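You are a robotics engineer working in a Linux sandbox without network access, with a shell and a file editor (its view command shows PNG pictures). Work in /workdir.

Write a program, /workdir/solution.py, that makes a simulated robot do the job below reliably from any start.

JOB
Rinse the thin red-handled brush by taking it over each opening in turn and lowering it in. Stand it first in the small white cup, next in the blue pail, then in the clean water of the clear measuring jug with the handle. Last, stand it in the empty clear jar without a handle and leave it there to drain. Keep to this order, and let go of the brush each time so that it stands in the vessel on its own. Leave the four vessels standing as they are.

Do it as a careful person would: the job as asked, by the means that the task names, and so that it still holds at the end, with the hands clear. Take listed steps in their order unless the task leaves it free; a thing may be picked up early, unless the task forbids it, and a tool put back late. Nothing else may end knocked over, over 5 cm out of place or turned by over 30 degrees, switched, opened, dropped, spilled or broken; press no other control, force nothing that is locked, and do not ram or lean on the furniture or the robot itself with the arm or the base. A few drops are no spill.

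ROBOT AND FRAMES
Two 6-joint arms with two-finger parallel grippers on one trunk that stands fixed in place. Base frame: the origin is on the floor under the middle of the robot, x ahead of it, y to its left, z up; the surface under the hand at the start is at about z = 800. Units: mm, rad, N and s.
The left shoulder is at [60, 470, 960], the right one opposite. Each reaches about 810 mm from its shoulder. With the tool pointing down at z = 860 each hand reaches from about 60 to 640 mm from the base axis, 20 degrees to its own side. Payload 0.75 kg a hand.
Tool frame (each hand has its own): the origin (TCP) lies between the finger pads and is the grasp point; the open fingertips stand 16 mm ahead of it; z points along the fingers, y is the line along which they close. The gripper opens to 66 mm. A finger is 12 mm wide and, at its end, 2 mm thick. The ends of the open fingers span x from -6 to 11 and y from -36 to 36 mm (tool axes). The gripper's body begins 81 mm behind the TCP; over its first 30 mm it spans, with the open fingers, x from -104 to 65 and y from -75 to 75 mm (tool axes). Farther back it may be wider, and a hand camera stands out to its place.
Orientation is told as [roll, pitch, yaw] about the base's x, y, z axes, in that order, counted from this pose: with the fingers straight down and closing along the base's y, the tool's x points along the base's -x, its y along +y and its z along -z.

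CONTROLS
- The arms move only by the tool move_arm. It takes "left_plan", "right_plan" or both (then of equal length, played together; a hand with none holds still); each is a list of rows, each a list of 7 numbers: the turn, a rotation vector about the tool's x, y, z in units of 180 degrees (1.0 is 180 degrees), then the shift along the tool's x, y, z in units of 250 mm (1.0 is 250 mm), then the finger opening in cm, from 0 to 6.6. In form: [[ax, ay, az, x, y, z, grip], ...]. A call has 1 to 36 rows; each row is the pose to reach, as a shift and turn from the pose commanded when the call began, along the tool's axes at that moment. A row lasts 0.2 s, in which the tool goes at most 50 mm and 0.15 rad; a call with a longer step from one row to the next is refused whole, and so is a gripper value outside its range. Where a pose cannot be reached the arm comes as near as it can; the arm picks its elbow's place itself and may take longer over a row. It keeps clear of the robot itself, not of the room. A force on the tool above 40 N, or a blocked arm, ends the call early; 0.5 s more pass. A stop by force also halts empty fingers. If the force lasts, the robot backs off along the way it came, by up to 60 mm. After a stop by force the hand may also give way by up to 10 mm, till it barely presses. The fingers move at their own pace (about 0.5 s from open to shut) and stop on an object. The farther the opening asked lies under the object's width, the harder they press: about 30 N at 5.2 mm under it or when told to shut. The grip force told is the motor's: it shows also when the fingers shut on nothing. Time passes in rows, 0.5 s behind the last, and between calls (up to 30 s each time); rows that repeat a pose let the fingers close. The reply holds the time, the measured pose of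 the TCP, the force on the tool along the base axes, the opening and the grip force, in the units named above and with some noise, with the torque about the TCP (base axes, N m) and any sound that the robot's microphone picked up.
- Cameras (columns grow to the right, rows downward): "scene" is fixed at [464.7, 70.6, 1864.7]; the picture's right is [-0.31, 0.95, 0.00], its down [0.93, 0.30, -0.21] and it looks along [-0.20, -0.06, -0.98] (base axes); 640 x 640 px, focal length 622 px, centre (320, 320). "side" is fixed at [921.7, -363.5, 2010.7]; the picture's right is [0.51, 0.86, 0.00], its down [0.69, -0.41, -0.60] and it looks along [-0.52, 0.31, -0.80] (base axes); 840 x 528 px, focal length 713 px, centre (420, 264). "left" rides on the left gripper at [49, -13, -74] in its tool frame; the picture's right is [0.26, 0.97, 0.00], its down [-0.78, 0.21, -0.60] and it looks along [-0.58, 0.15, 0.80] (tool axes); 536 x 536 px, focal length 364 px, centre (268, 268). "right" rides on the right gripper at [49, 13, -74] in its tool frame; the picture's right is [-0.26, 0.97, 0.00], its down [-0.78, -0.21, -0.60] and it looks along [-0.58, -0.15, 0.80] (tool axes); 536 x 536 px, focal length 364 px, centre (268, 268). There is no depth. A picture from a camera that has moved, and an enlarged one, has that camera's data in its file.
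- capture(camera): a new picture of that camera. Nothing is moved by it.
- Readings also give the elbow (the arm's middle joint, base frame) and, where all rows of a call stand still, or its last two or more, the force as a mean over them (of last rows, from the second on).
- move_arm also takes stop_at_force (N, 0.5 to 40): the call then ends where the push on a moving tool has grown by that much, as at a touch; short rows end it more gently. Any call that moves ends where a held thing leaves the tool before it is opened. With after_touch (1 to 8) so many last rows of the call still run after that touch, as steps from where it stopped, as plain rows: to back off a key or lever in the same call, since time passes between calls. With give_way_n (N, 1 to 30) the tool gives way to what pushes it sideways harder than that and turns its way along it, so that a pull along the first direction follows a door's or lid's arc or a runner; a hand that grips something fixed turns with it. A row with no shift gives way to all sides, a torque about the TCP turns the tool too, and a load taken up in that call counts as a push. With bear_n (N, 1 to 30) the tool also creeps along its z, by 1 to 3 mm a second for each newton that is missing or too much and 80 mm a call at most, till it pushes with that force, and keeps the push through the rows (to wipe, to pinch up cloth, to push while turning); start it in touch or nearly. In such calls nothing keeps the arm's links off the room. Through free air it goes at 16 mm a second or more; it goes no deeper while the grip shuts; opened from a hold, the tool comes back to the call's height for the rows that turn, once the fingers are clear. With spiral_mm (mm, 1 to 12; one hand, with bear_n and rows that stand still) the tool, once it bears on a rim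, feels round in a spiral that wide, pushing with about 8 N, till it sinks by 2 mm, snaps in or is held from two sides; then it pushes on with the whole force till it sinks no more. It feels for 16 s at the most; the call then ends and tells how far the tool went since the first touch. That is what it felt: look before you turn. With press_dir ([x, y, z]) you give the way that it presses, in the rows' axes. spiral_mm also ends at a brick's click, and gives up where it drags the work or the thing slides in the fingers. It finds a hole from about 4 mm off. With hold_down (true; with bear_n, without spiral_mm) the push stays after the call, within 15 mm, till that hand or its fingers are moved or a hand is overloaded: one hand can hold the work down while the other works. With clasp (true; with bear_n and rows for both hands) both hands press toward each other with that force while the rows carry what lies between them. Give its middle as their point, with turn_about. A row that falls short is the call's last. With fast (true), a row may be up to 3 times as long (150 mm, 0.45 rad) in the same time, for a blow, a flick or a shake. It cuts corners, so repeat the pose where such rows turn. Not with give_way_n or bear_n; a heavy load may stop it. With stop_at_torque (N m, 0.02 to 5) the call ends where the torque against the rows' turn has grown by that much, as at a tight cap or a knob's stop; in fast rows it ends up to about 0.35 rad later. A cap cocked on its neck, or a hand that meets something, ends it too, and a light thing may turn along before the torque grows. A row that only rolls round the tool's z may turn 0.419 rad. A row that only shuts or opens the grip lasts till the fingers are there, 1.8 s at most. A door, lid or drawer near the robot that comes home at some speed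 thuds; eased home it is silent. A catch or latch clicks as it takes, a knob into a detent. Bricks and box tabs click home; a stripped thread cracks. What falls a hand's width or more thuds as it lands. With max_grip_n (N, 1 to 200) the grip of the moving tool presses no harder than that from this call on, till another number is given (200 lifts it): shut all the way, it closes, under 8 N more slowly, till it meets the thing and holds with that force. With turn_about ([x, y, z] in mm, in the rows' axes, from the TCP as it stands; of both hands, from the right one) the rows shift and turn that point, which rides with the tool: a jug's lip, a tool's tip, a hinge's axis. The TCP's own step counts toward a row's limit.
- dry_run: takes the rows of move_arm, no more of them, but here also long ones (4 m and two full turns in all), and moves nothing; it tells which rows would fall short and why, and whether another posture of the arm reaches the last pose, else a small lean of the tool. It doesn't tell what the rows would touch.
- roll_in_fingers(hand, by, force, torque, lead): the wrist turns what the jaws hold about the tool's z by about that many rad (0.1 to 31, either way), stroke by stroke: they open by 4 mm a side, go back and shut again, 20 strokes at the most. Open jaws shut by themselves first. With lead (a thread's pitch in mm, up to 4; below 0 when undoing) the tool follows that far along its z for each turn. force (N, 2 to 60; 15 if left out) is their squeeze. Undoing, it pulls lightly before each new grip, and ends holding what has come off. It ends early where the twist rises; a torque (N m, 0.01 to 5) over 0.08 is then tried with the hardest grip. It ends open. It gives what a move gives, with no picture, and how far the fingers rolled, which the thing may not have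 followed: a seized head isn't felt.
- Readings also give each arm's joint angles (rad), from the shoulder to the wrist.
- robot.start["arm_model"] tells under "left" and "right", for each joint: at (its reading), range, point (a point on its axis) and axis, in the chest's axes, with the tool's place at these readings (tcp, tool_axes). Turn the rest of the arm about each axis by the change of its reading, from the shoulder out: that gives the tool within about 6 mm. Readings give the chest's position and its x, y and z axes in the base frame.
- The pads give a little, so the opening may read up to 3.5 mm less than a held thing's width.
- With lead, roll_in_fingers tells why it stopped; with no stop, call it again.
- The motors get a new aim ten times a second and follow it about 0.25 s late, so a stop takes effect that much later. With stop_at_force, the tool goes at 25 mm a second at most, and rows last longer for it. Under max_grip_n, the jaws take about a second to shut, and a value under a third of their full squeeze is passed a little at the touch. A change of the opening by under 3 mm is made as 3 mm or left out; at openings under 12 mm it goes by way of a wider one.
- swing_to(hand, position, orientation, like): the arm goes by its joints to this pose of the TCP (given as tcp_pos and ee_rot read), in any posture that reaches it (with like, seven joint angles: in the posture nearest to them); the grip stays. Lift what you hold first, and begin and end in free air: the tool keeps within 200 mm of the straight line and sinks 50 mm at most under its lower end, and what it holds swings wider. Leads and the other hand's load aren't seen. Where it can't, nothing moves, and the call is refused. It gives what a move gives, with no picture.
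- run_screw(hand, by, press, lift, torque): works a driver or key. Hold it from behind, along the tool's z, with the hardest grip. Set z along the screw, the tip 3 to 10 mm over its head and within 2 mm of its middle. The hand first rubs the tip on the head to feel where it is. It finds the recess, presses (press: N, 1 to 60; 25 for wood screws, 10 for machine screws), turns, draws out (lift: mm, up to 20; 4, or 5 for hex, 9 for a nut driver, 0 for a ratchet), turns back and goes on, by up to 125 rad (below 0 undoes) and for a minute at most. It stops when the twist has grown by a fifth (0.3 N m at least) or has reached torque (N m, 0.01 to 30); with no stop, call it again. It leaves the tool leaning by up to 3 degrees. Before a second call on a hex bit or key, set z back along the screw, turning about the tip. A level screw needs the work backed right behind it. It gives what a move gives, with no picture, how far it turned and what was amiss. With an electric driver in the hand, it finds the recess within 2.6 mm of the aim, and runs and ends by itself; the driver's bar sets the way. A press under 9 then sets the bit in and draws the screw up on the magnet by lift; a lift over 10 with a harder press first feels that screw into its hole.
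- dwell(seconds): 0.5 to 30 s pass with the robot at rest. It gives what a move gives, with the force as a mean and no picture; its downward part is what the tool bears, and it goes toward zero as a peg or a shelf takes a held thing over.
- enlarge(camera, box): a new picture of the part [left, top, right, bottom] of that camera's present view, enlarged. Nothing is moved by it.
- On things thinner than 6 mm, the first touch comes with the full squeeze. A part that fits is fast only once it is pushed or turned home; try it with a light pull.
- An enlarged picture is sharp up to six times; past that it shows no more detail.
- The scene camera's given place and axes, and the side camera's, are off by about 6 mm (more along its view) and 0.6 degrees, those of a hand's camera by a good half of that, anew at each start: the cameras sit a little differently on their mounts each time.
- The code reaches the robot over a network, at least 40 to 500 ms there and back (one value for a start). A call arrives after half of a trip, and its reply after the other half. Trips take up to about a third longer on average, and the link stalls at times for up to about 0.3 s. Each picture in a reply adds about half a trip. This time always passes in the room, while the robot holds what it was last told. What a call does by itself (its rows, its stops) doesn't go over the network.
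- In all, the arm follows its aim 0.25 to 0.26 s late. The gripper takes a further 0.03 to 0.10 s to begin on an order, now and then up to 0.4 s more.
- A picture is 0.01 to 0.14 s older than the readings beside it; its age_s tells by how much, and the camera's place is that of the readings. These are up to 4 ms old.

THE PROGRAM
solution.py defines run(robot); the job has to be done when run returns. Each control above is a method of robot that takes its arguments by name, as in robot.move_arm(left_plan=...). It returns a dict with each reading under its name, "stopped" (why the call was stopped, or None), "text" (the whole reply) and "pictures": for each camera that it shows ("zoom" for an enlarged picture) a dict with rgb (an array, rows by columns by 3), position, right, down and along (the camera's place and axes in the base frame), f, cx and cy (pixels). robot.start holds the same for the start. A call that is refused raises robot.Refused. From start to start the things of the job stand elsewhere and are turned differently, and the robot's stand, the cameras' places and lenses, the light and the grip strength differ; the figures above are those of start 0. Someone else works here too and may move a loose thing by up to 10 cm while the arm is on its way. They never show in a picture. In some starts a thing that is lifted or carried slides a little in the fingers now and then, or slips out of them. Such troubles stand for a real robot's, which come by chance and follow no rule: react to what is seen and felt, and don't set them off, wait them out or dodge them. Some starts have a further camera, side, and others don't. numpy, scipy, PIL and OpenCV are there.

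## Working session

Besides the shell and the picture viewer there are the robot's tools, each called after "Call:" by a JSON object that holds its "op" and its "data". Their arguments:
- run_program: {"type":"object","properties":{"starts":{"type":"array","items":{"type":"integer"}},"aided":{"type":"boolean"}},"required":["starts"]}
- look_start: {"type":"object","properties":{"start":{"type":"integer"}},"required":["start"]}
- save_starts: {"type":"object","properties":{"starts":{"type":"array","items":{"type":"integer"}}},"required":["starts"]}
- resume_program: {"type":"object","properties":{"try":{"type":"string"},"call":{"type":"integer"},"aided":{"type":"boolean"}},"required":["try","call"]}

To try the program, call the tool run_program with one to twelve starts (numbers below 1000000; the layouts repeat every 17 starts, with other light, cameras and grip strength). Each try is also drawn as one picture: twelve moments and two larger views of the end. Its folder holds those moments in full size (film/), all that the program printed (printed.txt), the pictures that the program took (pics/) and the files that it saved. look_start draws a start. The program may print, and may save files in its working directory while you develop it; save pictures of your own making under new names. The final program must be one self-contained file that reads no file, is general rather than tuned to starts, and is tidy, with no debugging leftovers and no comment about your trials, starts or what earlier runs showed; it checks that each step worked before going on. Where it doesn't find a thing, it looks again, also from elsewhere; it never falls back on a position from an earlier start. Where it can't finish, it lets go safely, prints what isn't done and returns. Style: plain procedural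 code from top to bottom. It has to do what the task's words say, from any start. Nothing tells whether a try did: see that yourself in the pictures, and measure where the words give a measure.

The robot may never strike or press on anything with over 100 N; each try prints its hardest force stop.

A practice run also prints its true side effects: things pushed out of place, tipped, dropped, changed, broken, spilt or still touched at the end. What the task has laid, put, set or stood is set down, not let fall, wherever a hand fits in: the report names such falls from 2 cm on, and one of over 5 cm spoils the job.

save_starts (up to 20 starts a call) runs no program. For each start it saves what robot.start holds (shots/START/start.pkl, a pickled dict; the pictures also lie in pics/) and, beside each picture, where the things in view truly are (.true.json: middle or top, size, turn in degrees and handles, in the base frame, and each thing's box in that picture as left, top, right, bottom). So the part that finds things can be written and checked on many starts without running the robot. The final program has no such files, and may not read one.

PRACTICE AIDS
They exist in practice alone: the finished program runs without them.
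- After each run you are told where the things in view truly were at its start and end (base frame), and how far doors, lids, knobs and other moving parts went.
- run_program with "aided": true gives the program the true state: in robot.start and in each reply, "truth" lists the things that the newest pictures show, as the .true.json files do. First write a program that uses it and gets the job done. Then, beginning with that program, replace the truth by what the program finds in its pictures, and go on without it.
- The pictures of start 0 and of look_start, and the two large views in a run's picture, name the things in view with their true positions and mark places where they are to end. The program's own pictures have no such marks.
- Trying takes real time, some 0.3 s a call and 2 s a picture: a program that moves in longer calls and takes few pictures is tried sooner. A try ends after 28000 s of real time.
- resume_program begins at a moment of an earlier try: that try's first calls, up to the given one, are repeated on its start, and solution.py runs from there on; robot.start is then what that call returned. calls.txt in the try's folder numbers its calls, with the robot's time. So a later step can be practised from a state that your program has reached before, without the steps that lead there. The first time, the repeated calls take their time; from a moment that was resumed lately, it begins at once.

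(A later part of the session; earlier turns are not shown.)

```bash
cd /workdir; cat src/d_see.py
```

```text
# ---------------------------------------------------------------- pictures
# Pixels and directions in a picture are complex numbers: column + 1j * row.

def edge_keys(pixel, normal, fold):
    direction = normal ** fold * (6 if fold == 2 else 40)
    return np.c_[pixel.real, pixel.imag, direction.real, direction.imag]


def find_edges(image, floor, blur, fold, allowed=True):
    """Edge points of an image, and a blurred map of their directions. With fold 1, the bright side matters."""
    rows, columns = image.shape[:2]
    gy, gx = np.gradient(cv2.GaussianBlur(image, (0, 0), 1.1).reshape(rows, columns, -1), axis=(0, 1))
    tensor = ((gx + 1j * gy) ** 2).mean(2)
    strength, angle = np.abs(tensor) ** 0.5, np.angle(tensor) / 2
    nx, ny = np.cos(angle), np.sin(angle)
    x, y = np.meshgrid(np.arange(columns, dtype=np.float32), np.arange(rows, dtype=np.float32))
    ahead, behind = (cv2.remap(strength, x + k * nx, y + k * ny, cv2.INTER_LINEAR) for k in (1, -1))
    noise = np.percentile(strength, 35) + floor
    keep = allowed & (strength > ahead) & (strength >= behind) & (strength > 2.5 * noise)
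    keep &= (x > 2) & (y > 2) & (x < columns - 3) & (y < rows - 3)
    normal = (nx + 1j * ny)[keep]
    pixel = (x + 1j * y)[keep] + 0.5 + 0.5j + normal * (ahead - behind)[keep] / (2 * strength - ahead - behind)[keep] / 2
    normal *= np.where((gx[..., 0] * nx + gy[..., 0] * ny)[keep] > 0, -1, 1)
    weight = 1 / (1 + (4 * noise / strength[keep]) ** 2)
    field = np.zeros((rows, columns, 2), np.complex64)
    field[keep] = normal[:, None] ** [-2, -4] * weight[:, None] * 1.25 * blur
    return dict(pixel=pixel, normal=normal, weight=weight, fold=fold, tree=cKDTree(edge_keys(pixel, normal, fold)),
                field=cv2.GaussianBlur(field.view(np.float32), (0, 0), blur).view(np.complex64))


def free_pixels(view, brightness, arms):
    """Where the dark arms do not block the view."""
    near = np.zeros(brightness.shape, np.uint8)
    for arm in arms:
        p, R = true_pose(arm)
        shapes = [p + ((FINGER_CORNERS + [0, arm["width"] / 2, 0]) * [1, side, 1]) @ R.T for side in (-1, 1)]
        if np.linalg.norm(p - view["C"]) > 120:
            shapes += [P + (radius + 8) * grid(*[[-1, 1]] * 3) for P, radius, _ in zip(*arm_balls(arm, arm["q"], arm["width"]))]
        for P in shapes:
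            pixel, depth, _ = project(view, P, P)
            if depth.min() > 3:
                cv2.fillConvexPoly(near, cv2.convexHull(np.c_[pixel.real, pixel.imag].astype(np.int32)), 1)
    return ~maximum_filter((maximum_filter(near, 9) > 0) & (brightness < 0.55 * np.percentile(brightness, 92)), 7)


def make_view(picture, C, R, distance, arms=()):
    """A picture taken from C with axes R, prepared for finding things at about the given distance."""
    rgb = picture["rgb"].astype(np.float32)
    r, g, b = np.moveaxis(rgb, 2, 0)
    tint = np.minimum(r - g, r - 2 * g + b) / (r + g + b + 30)
    redness = np.clip((tint - 0.06) / 0.2, 0, 1)
    scale = picture["f"] / distance
    bare = (g > 110) & (maximum_filter(cv2.blur(tint, (3, 3)), 2 * int(np.clip(2.5 * scale, 1, 8)) + 1) < 0.045)
    view = dict(C=C, R=R, f=picture["f"], centre=picture["cx"] + 1j * picture["cy"], fix=np.zeros(6), redness=redness, bare=bare)
    free = free_pixels(view, g, arms)
    return dict(view, free=free, any=find_edges(np.log(rgb + 25), 3e-4, np.clip(2 * scale, 1.2, 4), 2, free),
                red=find_edges(redness, 0.015, np.clip(3 * scale, 1.5, 12), 1))


def corrected(view, fix):
    """The view with its camera shifted and turned by six numbers."""
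    return dict(view, C=view["C"] + fix[:3] - view["fix"][:3], fix=fix.copy(),
                R=from_rotvec(fix[3:]) @ from_rotvec(-view["fix"][3:]) @ view["R"])


def camera_pose(picture):
    axes = np.array([picture["right"], picture["down"], picture["along"]]).T
    return np.array(picture["position"], float), Rotation.from_matrix(axes).as_matrix()


def project(view, P, T):
    """Pixels, depths and normals in the picture of edge points P with tangents T."""
    d, t = (P - view["C"]) @ view["R"], T @ view["R"]
    depth = np.maximum(d[..., 2], 1e-3)
    u = (d[..., 0] + 1j * d[..., 1]) / depth
    normal = t[..., 1] - 1j * t[..., 0] + 1j * u * t[..., 2]
    return u * view["f"] + view["centre"], depth, normal / (np.abs(normal) + 1e-9)


def sight_lines(view, pixel):
    u = (pixel - view["centre"]) / view["f"]
    return np.c_[u.real, u.imag, np.ones(len(u))] @ view["R"].T


def in_picture(view, pixel, margin=0):
    rows, columns = view["redness"].shape
    return (np.abs(pixel.real - columns / 2) < columns / 2 + margin) & (np.abs(pixel.imag - rows / 2) < rows / 2 + margin)


def sample(view, image, pixel):
    """Values of an image at these pixels; outside of it, those of its corner."""
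    pixel = pixel * in_picture(view, pixel)
    return image[pixel.imag.astype(int), pixel.real.astype(int)]


def edge_score(view, kind, P, T):
    """For each model edge point, from about 0 to 1, how well the picture shows such an edge there."""
    pixel, _, normal = project(view, P, T)
    field, z = sample(view, view[kind]["field"], pixel), normal * normal
    return np.clip(((field[..., 0] + field[..., 1] * z) * z).real, -0.3, 1) * in_picture(view, pixel)


def match_edges(edges, pixel, normal, tolerance):
    """Distance to the nearest like edge along each normal, and how far to trust that match."""
    if not len(edges["pixel"]):
        return np.zeros((2, len(pixel)))
    nearest = edges["tree"].query(edge_keys(pixel, normal, edges["fold"]))[1]
    gap = (edges["pixel"][nearest] - pixel) * normal.conj()
    alike = np.abs(np.angle((edges["normal"][nearest] * normal.conj()) ** edges["fold"])) < 0.65
    trust = alike * (np.abs(gap) < 2.5 * tolerance + 2) * edges["weight"][nearest]
    return np.array([gap.real, trust / (1 + (gap.real / tolerance) ** 2) ** 2])


# ---------------------------------------------------------------- outlines

def vessel_rings(name, spacing):
    """Points and tangents along the rim, foot and water line of a vessel that stands at the origin."""
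    v = VESSELS[name]
    rings = [(v["height"], v["inner"]), (v["height"], v["outer"]), (0, v["foot"])] + [v["water"]] * bool(v["water"])
    z, r, a = np.array([(z, r, a) for z, r in rings for a in z + r + np.arange(0, 2 * np.pi, spacing / r)]).T
    return np.c_[r * np.cos(a), r * np.sin(a), TABLE + z], np.c_[-np.sin(a), np.cos(a), 0 * a]


def vessel_outline(name, xy, C):
    v = VESSELS[name]
    P, T = vessel_rings(name, 5)
    flare, offset = (v["inner"] + 2 - v["foot"]) / v["height"], C[:2] - xy
    cosine = (v["foot"] + flare * (C[2] - TABLE)) / np.linalg.norm(offset)
    for side in (-1, 1) if cosine < 0.9 else ():
        a = np.arctan2(offset[1], offset[0]) + side * np.arccos(cosine)
        out, z = np.array([np.cos(a), np.sin(a), 0]), np.arange(8, v["height"] - 12, 7.0)[:, None]
        P = np.vstack([P, (v["foot"] + flare * z) * out + (TABLE + z) * UP])
        T = np.vstack([T, np.tile(UP + flare * out, (len(z), 1))])
    return P + np.r_[xy, 0], T


def brush_outline(C, butt, axis, count=24):
    """Points, tangents and stations along both flanks and across both ends of the red handle, as seen from C."""
    s = np.r_[np.tile(np.linspace(5, HANDLE_LENGTH - 5, count), 2), [0] * (count // 6), [HANDLE_LENGTH] * (count // 6)]
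    sign = np.repeat([1, -1, 1, -1], [count, count, count // 6, count // 6])[:, None]
    flank = ((s > 0) & (s < HANDLE_LENGTH))[:, None]
    axis = axis[..., None, :]
    middle = butt[..., None, :] + s[:, None] * axis
    across = unit(np.cross(axis, middle - C))
    facing = np.cross(axis, across) * np.where(sign < 0, 1, -np.sign((axis * (middle - C)).sum(-1, keepdims=True)))
    P = middle + brush_radius(s)[:, None] * np.where(flank, sign * across, facing)
    return P, sign * np.where(flank, axis, across), s


def hidden(places, P, C):
    """Which points lie behind the wall, or under the water, of a vessel that cannot be seen through."""
    result = np.zeros(len(P), bool)
    for name, xy in places.items():
        v = VESSELS[name]
        if v["clear"]:
            continue
        z = P[:, 2:] + (TABLE + v["height"] - P[:, 2:]) * np.linspace(0, 1, 10)
        along = np.clip((z - P[:, 2:]) / (C[2] - P[:, 2:]), 0, 1)[..., None]
        radius = np.linalg.norm(P[:, None, :2] + along * (C[:2] - P[:, None, :2]) - xy, axis=2)
        inside = radius < np.interp(z - TABLE, [0, v["height"]], [v["foot"] - 1.5, v["inner"] + 1])
        sunk = P[:, 2] < TABLE + v["water"][0] - 1
        result |= (P[:, 2] < TABLE + v["height"] - 1) & inside.any(1) & (sunk | ~inside.all(1))
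    return result


def outlines(C, places, brush):
    """Visible edge points and tangents of all things, and each point's share in the four vessels, butt and bristles."""
    parts = []
    for name, xy in places.items():
        P, T = vessel_outline(name, xy, C)
        parts.append((P, T, np.tile(np.eye(6)[ORDER.index(name)], (len(P), 1))))
    if brush is not None:
        P, T, s = brush_outline(C, *brush)
        parts.append((P, T, np.c_[np.zeros((len(s), 4)), 1 - s / BRUSH_LENGTH, s / BRUSH_LENGTH]))
    P, T, share = (np.vstack(part) for part in zip(*parts))
    visible = ~hidden(places, P, C)
    return P[visible], T[visible], share[visible]


# ---------------------------------------------------------------- fitting

def brush_ties(views, places, brush):
    """What is known of the brush beforehand, as weighted linear conditions on the moves of cameras, vessels and its ends."""
    ties = []

    def tie(station, direction, move, doubt, other=None, share=None):
        row = np.zeros(6 * len(views) + 18)
        row[-6:] = np.outer([1 - station / BRUSH_LENGTH, station / BRUSH_LENGTH], direction).ravel()
        if other is not None:
            row[other:other + len(share)] = -share
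        ties.append(np.r_[row, move] / doubt)

    butt, axis = brush
    holders = [i for i, view in enumerate(views) if view["holder"] is not None]
    name = vessel_holding(places, brush)
    tie(BRUSH_LENGTH, axis, 0, 0.1, -6, axis)
    if holders:
        view = views[holders[0]]
        for station, doubts in ((0, (3, 1.2, 3)), (BRUSH_LENGTH, (5, 2.5, 5))):
            for direction, doubt in zip((view["R"] @ view["holder"]["mount"][1].T).T, doubts):
                carried = np.r_[direction, np.cross(butt + station * axis - view["C"], direction)]
                tie(station, direction, -carried @ view["fix"], doubt, 6 * holders[0], carried)
    elif is_lying(brush):
        tie(0, UP, LYING - butt[2], 0.6)
        tie(BRUSH_LENGTH, UP, LYING - tip_of(brush)[2], 0.6)
    elif name:
        v = VESSELS[name]
        station = (TABLE + v["height"] - butt[2]) / axis[2]
        offset = butt + station * axis - np.r_[places[name], TABLE + v["height"]]
        outward = unit(unit(offset) - (unit(offset) @ axis) * axis)
        gap = (v["inner"] * unit(offset) - offset) @ outward - brush_radius(station)
        vessel, toe = 6 * len(views) + 3 * ORDER.index(name), np.r_[tip_of(brush)[:2] - places[name], 0]
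        tie(station, outward, gap, 2.5, vessel, outward)
        if np.linalg.norm(toe) > v["corner"] + 1:
            tie(BRUSH_LENGTH, unit(toe), v["corner"] + 1 - np.linalg.norm(toe), 2.5, vessel, unit(toe))
        tie(BRUSH_LENGTH, UP, FLOOR - tip_of(brush)[2], 1.0)
    return np.array(ties)[:, :-1], np.array(ties)[:, -1]


def adjust(views, places, play, brush=None):
    """Moves cameras, vessels and brush, each within its doubt, until the outlines lie on the edges in the pictures.

    The unknowns are six per camera, three per vessel and per end of the brush, and how thick it looks in each view."""
    first, last = 6 * len(views), 6 * len(views) + 18
    doubts = np.concatenate([view["doubt"] for view in views] + [[play, play, 0.01] * 4, [8] * 6, [0.5] * len(views)])
    A, b = np.diag(1 / doubts), np.zeros(len(doubts))
    if brush is not None:
        rows, moves = brush_ties(views, places, brush)
        A, b = np.vstack([A, np.pad(rows, ((0, 0), (0, len(views))))]), np.r_[b, moves]
    x = np.concatenate([view["fix"] for view in views] + [np.zeros(18 + len(views))])
    models = [outlines(view["C"], places, brush) for view in views]
    support, visible = np.zeros((len(views), 5)), np.zeros((len(views), 4))
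    for loose, spare in ((7, 10), (6, 7), (5, 5), (4, 3), (3, 1.5), (2, 0.7), (2, 0.3), (1.5, 0.2), (1.5, 0.2)):
        H, g = A.T @ A, A.T @ (b - A @ x)
        for i, (P, T, share) in enumerate(models):
            view = corrected(views[i], x[6 * i:6 * i + 6])
            P = P + share @ x[first:last].reshape(6, 3)
            pixel, depth, normal = project(view, P, T)
            red, scale = share[:, 4:].any(1), depth / view["f"]
            seen = in_picture(view, pixel) & (red | sample(view, view["free"], pixel))
            pixel = pixel + red * x[last + i] * normal / scale
            tolerance = loose * np.hypot(0.6 * scale, 0.3) + spare * red
            match = np.zeros((2, len(P)))
            for kind, k in (("any", seen & ~red), ("red", seen & red)):
                match[:, k] = match_edges(view[kind], pixel[k], normal[k], tolerance[k] / scale[k])
            skew = ((pixel - view["centre"]) * normal.conj()).real / view["f"]
            plane = np.c_[normal.real, normal.imag, -skew * seen] @ view["R"].T
            J = np.zeros((len(P), len(x)))
            J[:, 6 * i:6 * i + 6] = -np.c_[plane, np.cross(P - view["C"], plane)]
            J[:, first:last] = (share[:, :, None] * plane[:, None]).reshape(-1, 18)
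            J[:, last + i] = red
            weighted = J.T * match[1] / (2 * tolerance ** 2)
            H += weighted @ J
            g += weighted @ (match[0] * scale)
            support[i], visible[i] = match[1] @ np.c_[share[:, :4], red], seen @ share[:, :4]
        x += np.linalg.solve(H, g)
    moves = x[first:last].reshape(6, 3)
    views = [corrected(view, x[6 * i:6 * i + 6]) for i, view in enumerate(views)]
    places = {name: xy + moves[ORDER.index(name), :2] for name, xy in places.items()}
    if brush is not None:
        brush = brush[0] + moves[4], unit(BRUSH_LENGTH * brush[1] + moves[5] - moves[4])
        support[:, 4] -= [denial(view, places, brush) for view in views]
    return dict(views=views, places=places, brush=brush, support=support, visible=visible, strain=np.sum((A @ x - b) ** 2))


def denial(view, places, brush):
    """How much of the red handle ought to show where the picture is bright and has no red."""
    P = brush[0] + np.linspace(2, HANDLE_LENGTH - 2, 48)[:, None] * brush[1]
    pixel = project(view, P, brush[1])[0]
    clarity = np.clip(np.abs(np.gradient(pixel)) - 0.8, 0, 1)
    return clarity @ (sample(view, view["bare"], pixel) & in_picture(view, pixel) & ~hidden(places, P, view["C"]))


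def grid(*axes):
    return np.stack(np.meshgrid(*axes, indexing="ij"), -1).reshape(-1, len(axes))


def in_batches(function, items):
    return np.concatenate([function(items[i:i + 1000]) for i in range(0, len(items), 1000)])


def register(view, places):
    """Finds how a hand's camera is really turned, from where the vessels show in its picture."""
    P, T, _ = outlines(view["C"], places, None)
    near = np.flatnonzero(in_picture(view, project(view, P, T)[0], 30))
    near = near[::len(near) // 150 + 1]
    span = 2.5 * view["doubt"][3]
    pans, rolls = np.arange(-span, span, 0.008), np.linspace(-0.7 * span, 0.7 * span, 7)
    turns = grid(pans, pans, rolls) @ view["R"].T
    score = in_batches(lambda w: edge_score(dict(view, R=from_rotvec(w) @ view["R"]), "any", P[near], T[near]).sum(1), turns)
    peaks = np.flatnonzero(score == maximum_filter(score.reshape(len(pans), len(pans), -1), 3).ravel())
    starts = [np.zeros(3)] + list(turns[peaks[np.argsort(-score[peaks])[:4]]])
    fits = [adjust([corrected(view, np.r_[0, 0, 0, w])], places, 1.0) for w in starts]
    return max(fits, key=lambda fit: fit["support"].sum() - 1.5 * fit["strain"])["views"][0]


def calibrate_mount(start, hand, picture):
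    """Finds where the camera really sits on the hand, from the tips of the open fingers in two of its pictures."""
    arm, pictures = make_arm(start, hand), (start["pictures"][hand], picture)
    C, R = camera_pose(pictures[0])
    C, R = arm["R"].T @ (C - arm["p"]), arm["R"].T @ R
    t = np.linspace(0.12, 0.88, 12)[:, None]
    corners = FINGER_CORNERS + [0, arm["width"] / 2, 0]
    lines = [(corners[i] * [1, side, 1], corners[j] * [1, side, 1]) for side in (-1, 1) for i, j in ((0, 1), (0, 2), (1, 3))]
    P, T = np.vstack([a + t * (b - a) for a, b in lines]), np.vstack([0 * t + b - a for a, b in lines])
    for span, distance in ((9.0, 200), (1.6, 500)):
        offsets = grid(*[np.linspace(-span, span, 17)] * 3)
        score = sum(edge_score(make_view(shot, C + offsets[:, None], R, distance), "any", P, T).mean(1) for shot in pictures)
        weight = np.exp((score - score.max()) * 40 - (offsets ** 2).sum(1) / 50)
        C = C + weight @ offsets / weight.sum()
    return C, R


def vessel_scores(views, name, spots):
    P, T = vessel_rings(name, VESSELS[name]["outer"] / 4.5)
    return sum(in_batches(lambda xy: edge_score(view, "any", P + np.c_[xy, 0 * xy[:, 0]][:, None], T).mean(1), spots)
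               for view in views)


def find_vessels(views, places):
    """Searches the table for vessels not yet found, and round the others in case they have been moved."""
    finds, places = [], dict(places)
    for name in ORDER:
        spots, now = grid(*(np.arange(low, high, 2.5) for low, high in WORK_AREA)), 0
        if name in places:
            spots = spots[np.linalg.norm(spots - places[name], axis=1) < 120]
            now = vessel_scores(views, name, places[name][None])[0]
        if now < 0.3 + 0.2 * len(views):
            score = vessel_scores(views, name, spots)
            finds += [(score[k], name, spots[k]) for k in np.flatnonzero(score > max(1.25 * now + 0.1, 0.26 + 0.1 * len(views)))]
    settled = {name: xy for name, xy in places.items() if name not in [find[1] for find in finds]}
    for _, name, xy in sorted(finds, key=lambda find: -find[0]):
        if name not in settled and all(np.linalg.norm(xy - settled[other]) > VESSELS[name]["foot"] + VESSELS[other]["foot"]
                                       for other in settled):
            settled[name] = xy
    return {**places, **settled}


def leaning_brush(places, name, azimuth, toe, gap=0.0):
    """Butt and axis of a brush with its bristles past a vessel's middle by toe, and a gap between shaft and rim."""
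    v = VESSELS[name]
    rise, run = TABLE + v["height"] - FLOOR, toe + v["inner"] - gap
    slant = np.hypot(run, rise)
    axis = attitude(azimuth, np.arctan2(run, rise) - np.arcsin(brush_radius(BRUSH_LENGTH - slant) / slant), 0)[..., 2]
    tip = np.r_[places[name], FLOOR] - np.stack([toe * np.cos(azimuth), toe * np.sin(azimuth), 0 * azimuth], -1)
    return tip - BRUSH_LENGTH * axis, axis


def loose_poses(view, places):
    """Butts and axes of the lying brushes, and of the propped ones, that would show as a thin red streak in the picture."""
    count, labels, stats, _ = cv2.connectedComponentsWithStats((view["redness"] > 0.5).astype(np.uint8))
    heights = np.arange(LYING, TABLE + 200, 4)
    poses = [np.zeros((0, 6))]
    for k in np.flatnonzero(stats[1:, 4] > 25) + 1:
        pixels = np.argwhere(labels == k)[:, ::-1] + 0.5
        _, spread, directions = np.linalg.svd(pixels - pixels.mean(0), full_matrices=False)
        if spread[0] < 4 * spread[1]:
            continue
        t = (pixels - pixels.mean(0)) @ directions[0]
        rays = sight_lines(view, (pixels.mean(0) + np.outer([t.min() - 0.5, t.max() + 0.5], directions[0])) @ [1, 1j])
        ends = view["C"] + rays[:, None] * ((heights - view["C"][2]) / rays[:, 2:])[..., None]
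        for a, b in (ends, ends[::-1]):
            i, j = np.nonzero(np.abs(np.linalg.norm(a[:, None] - b, axis=2) - HANDLE_LENGTH) < 2.5)
            flat = unit(b[0] - a[0])
            poses += [np.c_[a[i], unit(b[j] - a[i])], np.r_[a[0], flat], np.r_[b[0] - HANDLE_LENGTH * flat, flat]]
    poses = np.vstack(poses)
    middle = poses[:, :3] + 100 * poses[:, 3:]
    able = ((middle[:, :2] > WORK_AREA[:, 0]) & (middle[:, :2] < WORK_AREA[:, 1])).all(1)
    B = brush_points(poses[:, :3], poses[:, 3:])
    low, high = B[..., 2].min(1), B[..., 2].max(1)
    propped = (low > TABLE - 3) & (high > TABLE + 30) & ((low < TABLE + 12) | (high - low < 45))
    return poses[able & (high < LYING + 1) & (low > LYING - 1)], poses[able & propped & (gap_to_vessels(places, B).min(1) < 10)]


def brush_guesses(world, views):
    """The likeliest pose of the brush for each way it may be: in the hand, in a vessel, lying or propped."""
    families = [np.split(np.vstack(part), 2, axis=1) for part in zip(*(loose_poses(view, world["places"]) for view in views))]
    for name in world["places"]:
        azimuth, toe = grid(np.radians(np.arange(0, 360, 2.0)), VESSELS[name]["corner"] * np.linspace(0.2, 1, 5)).T
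        families.append(leaning_brush(world["places"], name, azimuth, toe))
    for arm in world["arms"].values():
        if arm["held"] is not None:
            pivot, slide = grid(np.arange(-0.8, 0.8, 0.025), np.arange(-21, 46, 3.0)).T
            pads = np.array([FINGER_X, 0, 10])
            axes = turn(1, pivot) @ arm["held"][1]
            butts = pads + turn(1, pivot) @ (arm["held"][0] - pads) + slide[:, None] * axes
            p, R = true_pose(arm)
            families = [(p + butts @ R.T, axes @ R.T)]
    guesses = []
    for butts, axes in families:
        if len(butts):
            score = sum(edge_score(view, "red", *brush_outline(view["C"], butts, axes, 12)[:2]).mean(1) for view in views)
            guesses.append((score.max(), butts[score.argmax()], axes[score.argmax()]))
    best = max([score for score, _, _ in guesses], default=0)
    guesses = [(butt, axis) for score, butt, axis in guesses if score > max(0.2, 0.6 * best)]
    return guesses + [(butt + HANDLE_LENGTH * axis, -axis) for butt, axis in guesses if is_lying((butt, axis))]


def is_lying(brush):
    return max(brush[0][2], tip_of(brush)[2]) < LYING + 8


def vessel_holding(places, brush):
    """The vessel in which the brush stands with its bristles on the floor, or None."""
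    for name, xy in places.items() if brush is not None else ():
        v, tip, axis = VESSELS[name], tip_of(brush), brush[1]
        if tip[2] < FLOOR + 12 and axis[2] < -0.4:
            halfway_up = tip + v["height"] / 2 * axis / axis[2]
            if np.linalg.norm(halfway_up[:2] - xy) < v["foot"] + 3:
                return name
    return None


def take_view(robot, world, focus, camera, C, R, doubt, holder):
    """A view from a camera believed to be at C, enlarged round the points in focus where that shows more."""
    lens = robot.start["pictures"][camera]
    size = np.array(lens["rgb"].shape[1::-1])
    d = (np.array(focus or [[430, 0, TABLE + 60]]) - C) @ R
    distance = np.linalg.norm(d.mean(0))
    pixels = d[:, :2] / np.maximum(d[:, 2:], 1) * lens["f"] + [lens["cx"], lens["cy"]]
    half = np.ptp(pixels, axis=0).max() / 2 + 150 * lens["f"] / distance
    if focus and half < 0.43 * size.min():
        middle = np.clip((pixels.min(0) + pixels.max(0)) / 2, half, size - half)
        picture = robot.enlarge(camera=camera, box=[int(v) for v in (*middle - half, *middle + half)])["pictures"]["zoom"]
    else:
        picture = robot.capture(camera=camera)["pictures"][camera]
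    return dict(make_view(picture, C, R, distance, world["arms"].values()), doubt=np.repeat(doubt, 3), holder=holder)


def locate_hands(world, views):
    """Takes the hands' true poses from their cameras, and with them the pose of a brush that is held."""
    for arm, view in zip(world["arms"].values(), views[1:]):
        R = view["R"] @ arm["mount"][1].T
        arm.update(shift=view["C"] - R @ arm["mount"][0] - arm["p"], twist=R @ arm["R"].T)


def expected_brush(world):
    held = [held_brush(arm) for arm in world["arms"].values() if arm["held"] is not None]
    return held[0] if held else world["brush"]


def look(robot, world, focus=None):
    """Brings vessels, brush and hands up to date from all three cameras. Returns whether all is much as expected."""
    first, before = not world["places"], world["places"]
    reply = robot.dwell(seconds=0.5)
    cameras = [("scene", *world["scene"], (7.0, 0.01) if first else (0.7, 0.0007), None)]
    for arm in world["arms"].values():
        note_readings(arm, reply)
        change = max(arm["unsure"], min(1, np.abs(arm["q"] - arm["seen_at"]).max() / 0.8))
        error = tool_error(arm) + min(1, change) * (usual_error(arm) - tool_error(arm))
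        arm.update(shift=error[:3], twist=from_rotvec(error[3:]))
        p, R = true_pose(arm)
        doubt = (0.8 + 2.7 * change, 0.003 + 0.02 * change)
        cameras.append((arm["name"], p + R @ arm["mount"][0], R @ arm["mount"][1], doubt, None if arm["held"] is None else arm))
    views = [take_view(robot, world, focus, *camera) for camera in cameras]
    expected = expected_brush(world)
    steady = [view is views[0] or view["doubt"][3] < 0.006 for view in views]
    places = find_vessels([view for view, still in zip(views, steady) if still], before)
    if not places:
        return False
    views = [view if still else register(view, places) for view, still in zip(views, steady)]
    world["places"] = places = find_vessels(views, places)
    locate_hands(world, views)
    play = 10.0 if first else 2.0
    guesses = [(expected_brush(world), 6)] * (expected is not None) + [(guess, 0) for guess in brush_guesses(world, views)]
    fit, best = None, BRUSH_SUPPORT
    for guess, favour in guesses:
        trial = adjust(views, places, play, guess)
        likely = any(view["holder"] for view in views) or is_lying(trial["brush"]) or vessel_holding(places, trial["brush"])
        merit = trial["support"][:, 4].sum() - 0.5 * trial["strain"] + favour - (0 if likely else 10)
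        if merit > best:
            fit, best = trial, merit
    fit = fit or adjust(views, places, play)
    views, places, brush = fit["views"], fit["places"], fit["brush"]
    world.update(places=places, brush=brush, scene=(views[0]["C"], views[0]["R"]))
    evidence = list(zip(ORDER, fit["support"].sum(0), fit["visible"].sum(0)))
    world["seen"] = [name for name, matched, visible in evidence if matched > max(15, 0.18 * visible)]
    world["gone"] = [name for name, matched, visible in evidence if matched < 0.15 * visible - 3]
    locate_hands(world, views)
    for arm, matched, visible in zip(world["arms"].values(), fit["support"][1:, :4].sum(1), fit["visible"][1:].sum(1)):
        sure = matched > max(40, 0.27 * visible)
        if sure and (arm["unsure"] or np.abs(arm["q"] - arm["seen_at"]).max() > 0.2):
            arm["errors"].append(np.c_[error_map(arm), tool_error(arm)])
        arm.update(seen_at=arm["q"], unsure=0 if sure else 0.6)
        if arm["held"] is not None and brush is not None:
            p, R = true_pose(arm)
            arm["held"] = (brush[0] - p) @ R, brush[1] @ R
    if brush is None or expected is None or len(before) < len(places):
        return False
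    shifts = [brush[0] - expected[0], tip_of(brush) - tip_of(expected)] + [places[key] - before[key] for key in places]
    return max(map(np.linalg.norm, shifts)) < 15


def look_closely(robot, world, name=None):
    """A look that takes in the ends of the brush and the named vessel, which must not be gone from its place."""
    brush = expected_brush(world)
    focus = [] if brush is None else [brush[0], tip_of(brush)]
    focus += [np.r_[world["places"][name], TABLE + 50]] if name else []
    return look(robot, world, focus) and name not in world["gone"]
```

```bash
cd /workdir; cat src/c_plan.py src/e_job.py
```

```text
# ---------------------------------------------------------------- planning

def pinch_hold(station, angle, depth):
    """Butt and axis, in tool axes, of a brush pinched at a station along it, at an angle to the fingers."""
    axis = np.array([np.sin(np.radians(angle)), 0, np.cos(np.radians(angle))])
    return np.array([FINGER_X, 0, depth]) - station * axis, axis


def tool_for(hold, tip, axis, roll):
    """Tool pose that gives the held brush this tip and axis; roll turns the hand round the brush."""
    x = unit(np.cross([0, 1, 0], hold[1]))
    R = attitude(*lean_of(axis), roll) @ np.array([x, np.cross(hold[1], x), hold[1]])
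    return tip - rotate(R, tip_of(hold)), R


def above(world, name):
    return np.r_[world["places"][name], TABLE + VESSELS[name]["height"] + HOVER]


def lifted_tip(world, brush, source):
    """Where the bristles go when the brush is taken up: over the vessel's middle, or up from the table."""
    return above(world, source) if source else tip_of(brush) + 110 * UP - 30 * brush[1]


def posture_cost(world, arm, hold, brush, roll, raised):
    """Cost of each way to stand by the brush, hold it and have it raised: high where space or joint range is short."""
    p, R = tool_for(hold, tip_of(brush), brush[1], roll)
    q = inverse(arm, np.stack([p, p - STANDOFF * R[..., 2], p + raised - tip_of(brush)]), R)
    room = joint_room(q).min(0)
    able = (room > 0.04) & (np.ptp(q, axis=0).max(-1) < 1.2)
    q, room, R = q[:, able], room[able], R[able]
    P, radii, fingers = arm_balls(arm, q, AJAR)
    gap = gap_to_vessels(world["places"], P) - radii
    gap = np.where(fingers, 3 * gap, np.minimum(gap, gap_to_furniture(P) - radii)).min((0, 2))
    cost = np.full(able.shape, np.inf)
    cost[able] = (np.where(gap > 3, np.maximum(0, 30 - gap) / 9, np.inf) ** 2 + (np.maximum(0, 0.3 - room) / 0.12) ** 2
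                  + (np.maximum(0, 0.95 - q[..., 2].min(0)) / 0.3) ** 2 + (np.maximum(0, 0.6 - q[..., 4].min(0)) / 0.25) ** 2
                  + 0.3 * q[0, :, 3] ** 2 + 2 * (1 + R[:, 2, 2]) ** 2 + 2 * R[:, 2, 1] ** 2)
    return cost


def stance(world, name, azimuth, gap):
    """The brush as it is let go: bristles near the corner of the floor, shaft a gap short of the rim."""
    return leaning_brush(world["places"], name, azimuth, VESSELS[name]["corner"] - 5, gap)


def placing_costs(world, arm, hold, name):
    """Cost of each of the stances in which the held brush may be stood in a vessel."""
    azimuth, gap, roll = STANCES.T
    brush = stance(world, name, azimuth, gap)
    resting = leaning_brush(world["places"], name, azimuth, VESSELS[name]["corner"])
    sinking = BRUSH_LENGTH / 2 * (resting[1][:, 2] - brush[1][:, 2])
    others = {other: xy for other, xy in world["places"].items() if other != name}
    crowding = np.maximum(0, 45 - gap_to_vessels(others, brush_points(*brush, 6)).min(-1))
    return posture_cost(world, arm, hold, brush, roll, above(world, name)) + (sinking / 8) ** 2 + (crowding / 10) ** 2


def pick_options(world, brush, source, target, onward, lying=False):
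    """For each hand and hold, the cost, by pose of the brush and roll, of taking it to the target and on from there."""
    options = []
    brush = brush[0][..., None, :], brush[1][..., None, :]
    for arm in world["arms"].values():
        for station, angle in grid(*(LYING_PINCHES if lying else STANDING_PINCHES)):
            hold = pinch_hold(station, angle, 15 if lying else 7)
            cost = posture_cost(world, arm, hold, brush, ROLLS, lifted_tip(world, brush, source))
            cost += (max(0, 44 - np.linalg.norm(brush_points(*hold) - arm["mount"][0], axis=1).min()) / 10) ** 2
            if lying:
                cost += ((station - 100) / 42) ** 2 + 10 * (abs(angle) > 90) + np.where(np.abs(np.sin(ROLLS)) < 0.01, 0, np.inf)
            else:
                cost += ((station - 55) / 26) ** 2
            if target and np.isfinite(cost).any():
                cost += (placing_costs(world, arm, hold, target) + onward).min()
            if np.isfinite(cost).any():
                options.append((cost, arm, hold))
    return options


def onward_costs(world, name):
    """Cost, for each of the stances in a vessel, of taking the brush on from there through the vessels that remain."""
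    if name not in ORDER[:-1]:
        return 0
    following = ORDER[ORDER.index(name) + 1]
    brush = leaning_brush(world["places"], name, ROLLS, VESSELS[name]["corner"])
    cost = np.full(len(ROLLS), 60.0)
    for option in pick_options(world, brush, name, following, onward_costs(world, following)):
        cost = np.minimum(cost, option[0].min(1))
    cost = np.minimum(cost - cost.min(), 20)
    return np.interp(STANCES[:, 0], ROLLS, 0.7 * cost + 0.15 * (np.roll(cost, 1) + np.roll(cost, -1)))


def plan_pick(world, target, onward):
    """The best hand, hold and roll for taking the brush to the target (or just for taking it up), or None."""
    brush = world["brush"]
    options = pick_options(world, brush, vessel_holding(world["places"], brush), target, onward, is_lying(brush))
    if not options:
        return None
    cost, arm, hold = min(options, key=lambda option: option[0].min())
    return arm, hold, ROLLS[cost.argmin()]


def plan_stance(world, arm, name, onward):
    """Azimuth, gap and roll of the best stance for the brush as it is held, or None."""
    azimuth, gap, roll = STANCES.T
    q = inverse(arm, *tool_for(arm["held"], above(world, name), stance(world, name, azimuth, gap)[1], roll))
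    cost = placing_costs(world, arm, arm["held"], name) + onward + 0.4 * np.abs(q - arm["q"]).sum(1)
    return STANCES[cost.argmin()] if np.isfinite(cost.min()) else None


def plan_lay_down(world, arm, name):
    """Tool pose that lays the held brush, as flat as may be, on a free part of the table near the named vessel."""
    spots = np.array(list(world["places"].values()))
    xs, ys = np.linspace(spots[:, 0].min(), spots[:, 0].max(), 6), np.arange(spots[:, 1].min() - 200, spots[:, 1].max() + 200, 40)
    x, y, azimuth, slope, roll = grid(xs, ys, ROLLS[::2], np.radians([0, 12, 25, 45]), [0, np.pi]).T
    axis = attitude(azimuth, np.pi / 2 - slope, 0)[..., 2]
    tip = np.c_[x, y, LYING + 0 * x] + BRUSH_LENGTH / 2 * axis * [1, 1, 0]
    brush = tip - BRUSH_LENGTH * axis, axis
    crowding = np.maximum(0, 80 - gap_to_vessels(world["places"], brush_points(*brush, 8)).min(-1))
    cost = np.minimum(posture_cost(world, arm, arm["held"], brush, roll, tip + 110 * UP), 1000)
    cost += (crowding / 10) ** 2 + 60 * slope + np.hypot(x - world["places"][name][0], y - world["places"][name][1]) / 100
    cost += 1000 * (gap_to_vessels(world["places"], tip * [1, 1, 0] + TABLE * UP) < 10)
    best = cost.argmin()
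    return tool_for(arm["held"], tip[best], axis[best], roll[best])


# ---------------------------------------------------------------- the job

def park(robot, world, arm, y=500.0, x=400.0):
    """Puts a hand aside, with its camera looking along the row of vessels."""
    side = -SIDE[arm["name"]]
    goal = inverse(arm, np.array([x, side * y, TABLE + 360]), attitude(side * np.pi / 2, 0.55, 0))
    if np.abs(goal - arm["q"]).max() > 0.15:
        travel(robot, world, arm, goal)
    if arm["held"] is None and arm["opening"] != WIDE:
        set_fingers(robot, arm, WIDE)


def survey(robot, world):
    """Finds the vessels and the brush with the hands out of the way, from other spots too if need be."""
    for y, x in ((500, 400), (380, 300), (330, 430), (560, 330)):
        for arm in world["arms"].values():
            park(robot, world, arm, y, x)
            if arm["mount"] is None:
                picture = robot.capture(camera=arm["name"])["pictures"][arm["name"]]
                arm["mount"] = calibrate_mount(robot.start, arm["name"], picture)
        look(robot, world)
        if expected_brush(world) is not None and len(world["seen"]) == len(ORDER):
            break
    return expected_brush(world) is not None and len(world["places"]) == len(ORDER)


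def let_go(robot, arm):
    """Opens the fingers and draws them back."""
    set_fingers(robot, arm, AJAR)
    p, R = true_pose(arm)
    slide_to(robot, arm, p - STANDOFF * R[:, 2], R, 18.0)


def pick(robot, world, arm, hold, roll):
    """Takes the brush up. Returns whether it is in the fingers."""
    source, lying = vessel_holding(world["places"], world["brush"]), is_lying(world["brush"])
    set_fingers(robot, arm, AJAR)
    p, R = tool_for(hold, tip_of(world["brush"]), world["brush"][1], roll)
    if not (travel(robot, world, arm, inverse(arm, p - STANDOFF * R[:, 2], R)) and look_closely(robot, world, source)):
        return False
    p, R = tool_for(hold, tip_of(world["brush"]), world["brush"][1], roll)
    there = settle_at(robot, arm, p - 22 * R[:, 2], R) and look_closely(robot, world, source)
    if there:
        p, R = tool_for(hold, tip_of(world["brush"]), world["brush"][1], roll)
        there = feel_down(robot, arm, p, R) if lying else settle_at(robot, arm, p, R)
    if there and set_fingers(robot, arm, 0) and has_grip(arm):
        arm["held"] = hold
        arm["shift"] = arm["shift"] + lying * (p - true_pose(arm)[0]) * UP
        slide_to(robot, arm, p + 20 * UP, R)
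        if arm["held"] is not None:
            slide_to(robot, arm, p + lifted_tip(world, world["brush"], source) - tip_of(world["brush"]), R, 16.0)
        look_closely(robot, world)
    if arm["held"] is None:
        let_go(robot, arm)
    return arm["held"] is not None


def lower(robot, world, arm, name, azimuth, gap, roll):
    """Lowers the brush from over the opening until its bristles are seen on the floor. Returns whether they are."""
    for height, leeway in ((VESSELS[name]["height"] + HOVER, None), (25, 4), (0, 4), (0, 8), (0, 12)):
        brush = stance(world, name, azimuth, gap)
        way = above(world, name) - tip_of(brush)
        p, R = tool_for(arm["held"], tip_of(brush) + way * min(1, height / way[2]), brush[1], roll)
        if not slide_to(robot, arm, p, R, free=height > 0) or (leeway and not look_closely(robot, world, name)):
            break
        if arm["held"] is None:
            break
        if leeway and vessel_holding(world["places"], world["brush"]) == name and tip_of(world["brush"])[2] < FLOOR + leeway:
            return True
    if arm["held"] is not None:
        p, R = true_pose(arm)
        slide_to(robot, arm, p + UP * max(0, above(world, name)[2] - tip_of(held_brush(arm))[2]), R)
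    return False


def stand(robot, world, arm, name, onward):
    """Carries the held brush over a vessel's opening, lowers it in and lets go. Returns whether it came to that."""
    surveyed = False
    for _ in range(7):
        choice = None if arm["held"] is None else plan_stance(world, arm, name, onward)
        if choice is None:
            break
        azimuth, gap, roll = choice
        pose = tool_for(arm["held"], above(world, name), stance(world, name, azimuth, gap)[1], roll)
        arrived = travel(robot, world, arm, inverse(arm, *pose))
        as_expected = look_closely(robot, world, name)
        if arm["held"] is None:
            break
        if world["brush"] is None or not (name in world["seen"] or surveyed):
            surveyed = survey(robot, world)
        elif arrived and as_expected and lower(robot, world, arm, name, *choice):
            let_go(robot, arm)
            world["brush"] = leaning_brush(world["places"], name, azimuth, VESSELS[name]["corner"])
            robot.dwell(seconds=2)
            look_closely(robot, world, name)
            return True
    return False


def lay_down(robot, world, arm, name):
    """Brings the held brush down on to the table."""
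    p, R = plan_lay_down(world, arm, name)
    travel(robot, world, arm, inverse(arm, p + 110 * UP, R))
    slide_to(robot, arm, p + 25 * UP, R)
    feel_down(robot, arm, p, R)


def transfer(robot, world, names):
    """Takes the brush to the first of the named vessels that it can be brought to, or else to a better place on the table.

    Returns the vessel in which it has been stood, or None."""
    for skipped, target in enumerate(names + (None,)):
        onward = onward_costs(world, target)
        plan = plan_pick(world, target, onward)
        if plan:
            break
    else:
        return None
    arm = plan[0]
    nearest = max(SIDE[arm["name"]] * y for y in (world["places"][target or names[0]][1], world["brush"][0][1]))
    park(robot, world, world["arms"][OTHER[arm["name"]]], np.clip(nearest + 480, 300, 550))
    if not (look(robot, world) and pick(robot, world, *plan)):
        return None
    for name in names[skipped:]:
        if arm["held"] is not None and stand(robot, world, arm, name, onward if name == target else onward_costs(world, name)):
            return name
    if arm["held"] is not None:
        lay_down(robot, world, arm, names[0])
    let_go(robot, arm)
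    return None


def run(robot):
    world = dict(places={}, seen=[], gone=[], brush=None, scene=camera_pose(robot.start["pictures"]["scene"]),
                 arms={hand: make_arm(robot.start, hand) for hand in HANDS})
    if not survey(robot, world):
        missing = [name for name in ORDER if name not in world["places"]] + ["brush"] * (world["brush"] is None)
        print("Nothing done. Not found:", ", ".join(missing))
        return
    # A step counts once the brush is seen standing where it was set down. From an earlier vessel, the rinsing goes on anew.
    step = 0
    for _ in range(TRANSFERS):
        stood = transfer(robot, world, ORDER[step::-1])
        confirmed = stood in ORDER[:-1] and stood == vessel_holding(world["places"], world["brush"])
        if not (confirmed or survey(robot, world)):
            break
        name = vessel_holding(world["places"], world["brush"])
        if name in ORDER[:step] or name == stood == ORDER[step]:
            step = ORDER.index(name) + 1
        if step == len(ORDER):
            print("Done: the brush has stood in the cup, the pail and the jug, and is left in the jar.")
            return
    print("Not done: the brush has yet to be stood in the", ", ".join(ORDER[step:]))
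```

```bash
cd /workdir; cat dev/stress.py; cat dev/foot.py | head -120; grep -n "" runs/014_start4023/printed.txt | sed -n '/^.*HARNESS DROP at held move 19/,/LOOK 36/p' | cut -c1-330
```

```text
# ======== dev stress: the harness opens the fingers mid-carry, or puts the belief about a thing off
_STRESS='MODE'
_R={}
class _Drop:
    def __init__(s,r): s.r=r; s.start=r.start; s.Refused=r.Refused; s.n=0; s.w={'left':66,'right':66}
    def __getattr__(s,k):
        def f(**kw):
            if k=='move_arm':
                key,rows=list(kw.items())[0]; h=key[:-5]
                if rows[0][6]==0 and len(rows)>5 and 1.5<s.w[h]<13:
                    s.n+=1
                    if s.n in _R['drops']:
                        m=max(2,int(len(rows)*_R['rng'].uniform(.2,.9)))
                        s.r.move_arm(**{key:rows[:m]}); s.r.move_arm(**{key:[[0]*6+[1.6]]*3}); rep=s.r.move_arm(**{key:[[0]*7]})
                        _p('HARNESS DROP at held move',s.n,'tcp',rep[h+'_tcp_pos']); s.w[h]=rep[h+'_gripper_width']
                        return dict(rep,stopped='harness drop')
            rep=getattr(s.r,k)(**kw)
            for h in s.w: s.w[h]=rep.get(h+'_gripper_width',s.w[h])
            return rep
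        return f
def _shove(world,what):
    rng=_R['rng']; src=vessel_holding(world['places'],world['brush']) if all(a['held'] is None for a in world['arms'].values()) else 'hand'
    what=what or src or 'brush'
    for _ in range(200):
        a=rng.uniform(0,7); v=rng.uniform(25,100)*np.array([np.cos(a),np.sin(a)])
        if what=='brush':
            if gap_to_vessels(world['places'],brush_points(world['brush'][0]+np.r_[v,0],world['brush'][1])).min()>25 and world['brush'][0][0]+v[0]>230: break
        elif world['places'][what][0]+v[0]>260 and all(np.linalg.norm(world['places'][what]+v-xy)>VESSELS[what]['outer']+VESSELS[k]['outer']+10 for k,xy in world['places'].items() if k!=what): break
    if what!='brush': world['places']={**world['places'],what:world['places'][what]+v}
    if what in('brush',src): world['brush']=world['brush'][0]+np.r_[v,0],world['brush'][1]
    _p('HARNESS SHOVE',what,v)
_pick,_stand,_lower=pick,stand,lower
def _tick(world,what):
    _R['n']+=1
    if _R['n'] in _R['shoves']: _shove(world,what); return True
def pick(robot,world,arm,hold,roll):
    if _tick(world,None):
        t=ORDER[min(3,ORDER.index(vessel_holding(world['places'],world['brush']))+1)] if not is_lying(world['brush']) else 'cup'
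        plan=plan_pick(world,t,0)
        if not plan or plan[0] is not arm: return look(robot,world) and False
        arm,hold,roll=plan
    return _pick(robot,world,arm,hold,roll)
def stand(robot,world,arm,name,onward):
    _tick(world,name); return _stand(robot,world,arm,name,onward)
def run(robot):
    rng=np.random.default_rng(int(abs(robot.start['left_tcp_pos'][0])*10+abs(robot.start['right_tcp_pos'][2])*1000))
    _R.update(rng=rng,n=0,drops=[],shoves=[])
    if _STRESS=='drop': a=int(rng.integers(1,22)); _R['drops']=[a,a+int(rng.integers(8,22))]
    else: _R['shoves']=sorted(rng.choice(np.arange(1,11),3,replace=False))
    _p('HARNESS',_R['drops'],_R['shoves'])
    try: _run(_Spy(_Drop(robot)))
    except Exception: _p(traceback.format_exc()); raise


# ======== dev footer
import pickle, time, traceback
np.set_printoptions(precision=1, suppress=True, linewidth=220)
_NM={'mixing cup':'cup','water pail':'pail','measuring jug':'jug','clear water jar':'jar'}
_S=dict(truth={}, clock=0, n=0, calls=0, pics=[], reply=None, fits=[])
_out=open('log.txt','w')
def _p(*a):
    print('%3d %5.1f'%(_S['calls'],_S['clock']),*a,file=_out,flush=True)
def _truexy():
    o={}
    for t in _S['truth'].values():
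        if t['name'] in _NM:
            c=np.array(t['centre'][:2]); a=np.radians(t['yaw'])
            if _NM[t['name']]=='jug':
                d=np.array(t['handles'][0][:2])-c; c=c-15*d/np.linalg.norm(d)
            if _NM[t['name']]=='pail': c=c+2*np.array([np.sin(a),-np.cos(a)])
            o[_NM[t['name']]]=c
    return o
def _truebrush():
    t=_S['truth'].get('red round brush')
    if t:
        a=np.radians(t['yaw']); c=np.array(t['centre']); h=t['foot_top_z'][1]-t['foot_top_z'][0]
        tl=np.arcsin(np.clip(h/210.24,0,1))-0.048 if h>22 else 0.
        ax=np.array([np.cos(a)*np.cos(tl),np.sin(a)*np.cos(tl),-np.sin(tl)])
        return c-105*ax, ax
class _Spy:
    def __init__(s,r): s.r=r; s.start=r.start; s.Refused=r.Refused
    def __getattr__(s,k):
        def f(**kw):
            rep=getattr(s.r,k)(**kw); _S['calls']+=1
            _S['clock']=rep.get('clock',_S['clock'])
            for t in rep.get('truth') or []: _S['truth'][t['name']]=t
            if rep.get('stopped'): _p('STOPPED',k,rep['stopped'],'|',rep['text'][:300].replace('\n',' '))
            if k in('capture','enlarge'): _S['pics']+=list(rep['pictures'].values())
            else: _S['reply']=rep
            return rep
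        return f
_look,_adjust=look,adjust
def adjust(views,*a):
    r=_adjust(views,*a)
    if len(views)>1: _S['fits'].append(r)
    return r
def look(robot,world,focus=None):
    _S.update(pics=[],fits=[],truth={}); t0=time.process_time(); import copy; w0=copy.deepcopy(world)
    ok=_look(robot,world,focus); _S['n']+=1
    pickle.dump(dict(world=w0,focus=focus,reply={k:v for k,v in _S['reply'].items() if k!='pictures'},truth=_S['truth'],pics=[dict(p,rgb=cv2.imencode('.png',p['rgb'])[1]) for p in _S['pics']]),open('look%02d.pkl'%_S['n'],'wb'))
    fit=[f for f in _S['fits'] if f['places'] is world['places']]
    if not fit: _p('LOOK',_S['n'],'nothing'); return ok
    views,places,brush,sup,strain=[fit[0][k] for k in ('views','places','brush','support','strain')]
    msg='LOOK %d %s t%.1f sup %s brush %s others %s strain %d'%(_S['n'],ok,time.process_time()-t0,sup[:,:4].round().astype(int).tolist(),sup[:,4].round().astype(int).tolist(),[int(f['support'][:,4].sum()) for f in _S['fits'] if f is not fit[0]],strain)
    msg+=' vis %s seen %s'%(fit[0]['visible'].sum(1).astype(int),','.join(world['seen'])+' GONE'*len(world['gone'])+','.join(world['gone']))
    for n in places:
        if n in w0['places'] and np.linalg.norm(places[n]-w0['places'][n])>2.5: msg+=' MOVED %s %s'%(n,places[n]-w0['places'][n])
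    for (h,a),v in zip(world['arms'].items(),views[1:]):
        if np.abs(a['q']-w0['arms'][h]['seen_at']).max()>.01: msg+='\n            %s fix %s'%(h,v['fix']*[1,1,1,57,57,57])
        if a['held'] is not None: msg+=' held %s %.0f tipshift %s w %.1f'%(a['held'][0],np.degrees(np.arctan2(a['held'][1][0],a['held'][1][2])),tip_of(a['held'])-tip_of(w0['arms'][h]['held']),a['width'])
    tb,tx=_truebrush(),_truexy()
    if brush is not None:
        msg+='\n            tip %s lean %.0f in %s'%(tip_of(brush),np.degrees(lean_of(brush[1])[1]),vessel_holding(places,brush))
        if tb is not None and tx:
            n=min(tx,key=lambda n:np.linalg.norm(tx[n]-tip_of(tb)[:2])); g=np.r_[places.get(n,tx[n])-tx[n],0]
            msg+=' ERR butt %s tip %s gauge %s truetip %s'%(brush[0]-tb[0]-g,tip_of(brush)-tip_of(tb)-g,g[:2],tip_of(tb)-np.r_[tx[n],800])
    _p(msg)
    tiles=[]
    for pic,v in zip(_S['pics'],views):
        im=np.ascontiguousarray(pic['rgb']).copy(); P,T,sh=outlines(v['C'],places,brush)
        for p,s in zip(project(v,P,T)[0],sh):
            if abs(p)<2000: cv2.circle(im,(int((p.real-.5)*16),int((p.imag-.5)*16)),14,(0,255,0) if s[4]>0 else (255,255,0),-1,cv2.LINE_AA,4)
        tiles.append(cv2.resize(im,(536,536),interpolation=cv2.INTER_AREA))
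    cv2.imwrite('look%02d.jpg'%_S['n'],np.hstack(tiles)[...,::-1])
    return ok
def _wrap(name,show):
    f=globals()[name]
    def g(*a,**k):
        t0=time.process_time(); r=f(*a,**k); m=show(r,*a,**k)
        if m: _p(name,m,'t%.1f'%(time.process_time()-t0) if time.process_time()-t0>1 else '')
        return r
    globals()[name]=g
_wrap('slide_to',lambda r,rb,arm,p,R,*a,**k:'%s err %s %.1f deg F %s'%(r,true_pose(arm)[0]-p,np.degrees(np.linalg.norm(to_rotvec(true_pose(arm)[1].T@R))),np.array(_S['reply'][arm['name']+'_ft_force']).round()))
_wrap('travel',lambda r,rb,w,arm,q:'%s %s q %s err %s margin %.0f'%(arm['name'],r,q,arm['p']-forward(arm,q)[0],_S['margin']))
_wrap('route_margin',lambda r,*a:_S.update(margin=r))
_wrap('set_fingers',lambda r,rb,arm,o:'%s %s %.1f F %s'%(arm['name'],r,arm['width'],np.array(_S['reply'][arm['name']+'_ft_force']).round()) if o==0 else '')
_wrap('plan_pick',lambda r,w,t,o:'%s: %s'%(t,r and '%s station %.0f angle %.0f roll %.0f'%(r[0]['name'],(np.array([3,0,7])-r[1][0])@r[1][1],np.degrees(np.arcsin(r[1][1][0])),np.degrees(r[2]))))
_wrap('plan_stance',lambda r,w,arm,n,o:'%s: %s'%(n,r if r is None else r*[57.3,1,57.3]))
_wrap('feel_down',lambda r,rb,arm,p,R:'ends %s'%(true_pose(arm)[0]-p))
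_wrap('survey',lambda r,*a:str(r))
_wrap('plan_lay_down',lambda r,*a:str(r[0]))
_wrap('transfer',lambda r,rb,w,t:'=========== %s %s'%(t[0],r==t[0] or r))
_run=run
def run(robot):
    try: _run(_Spy(robot))
    except Exception: _p(traceback.format_exc()); raise
```

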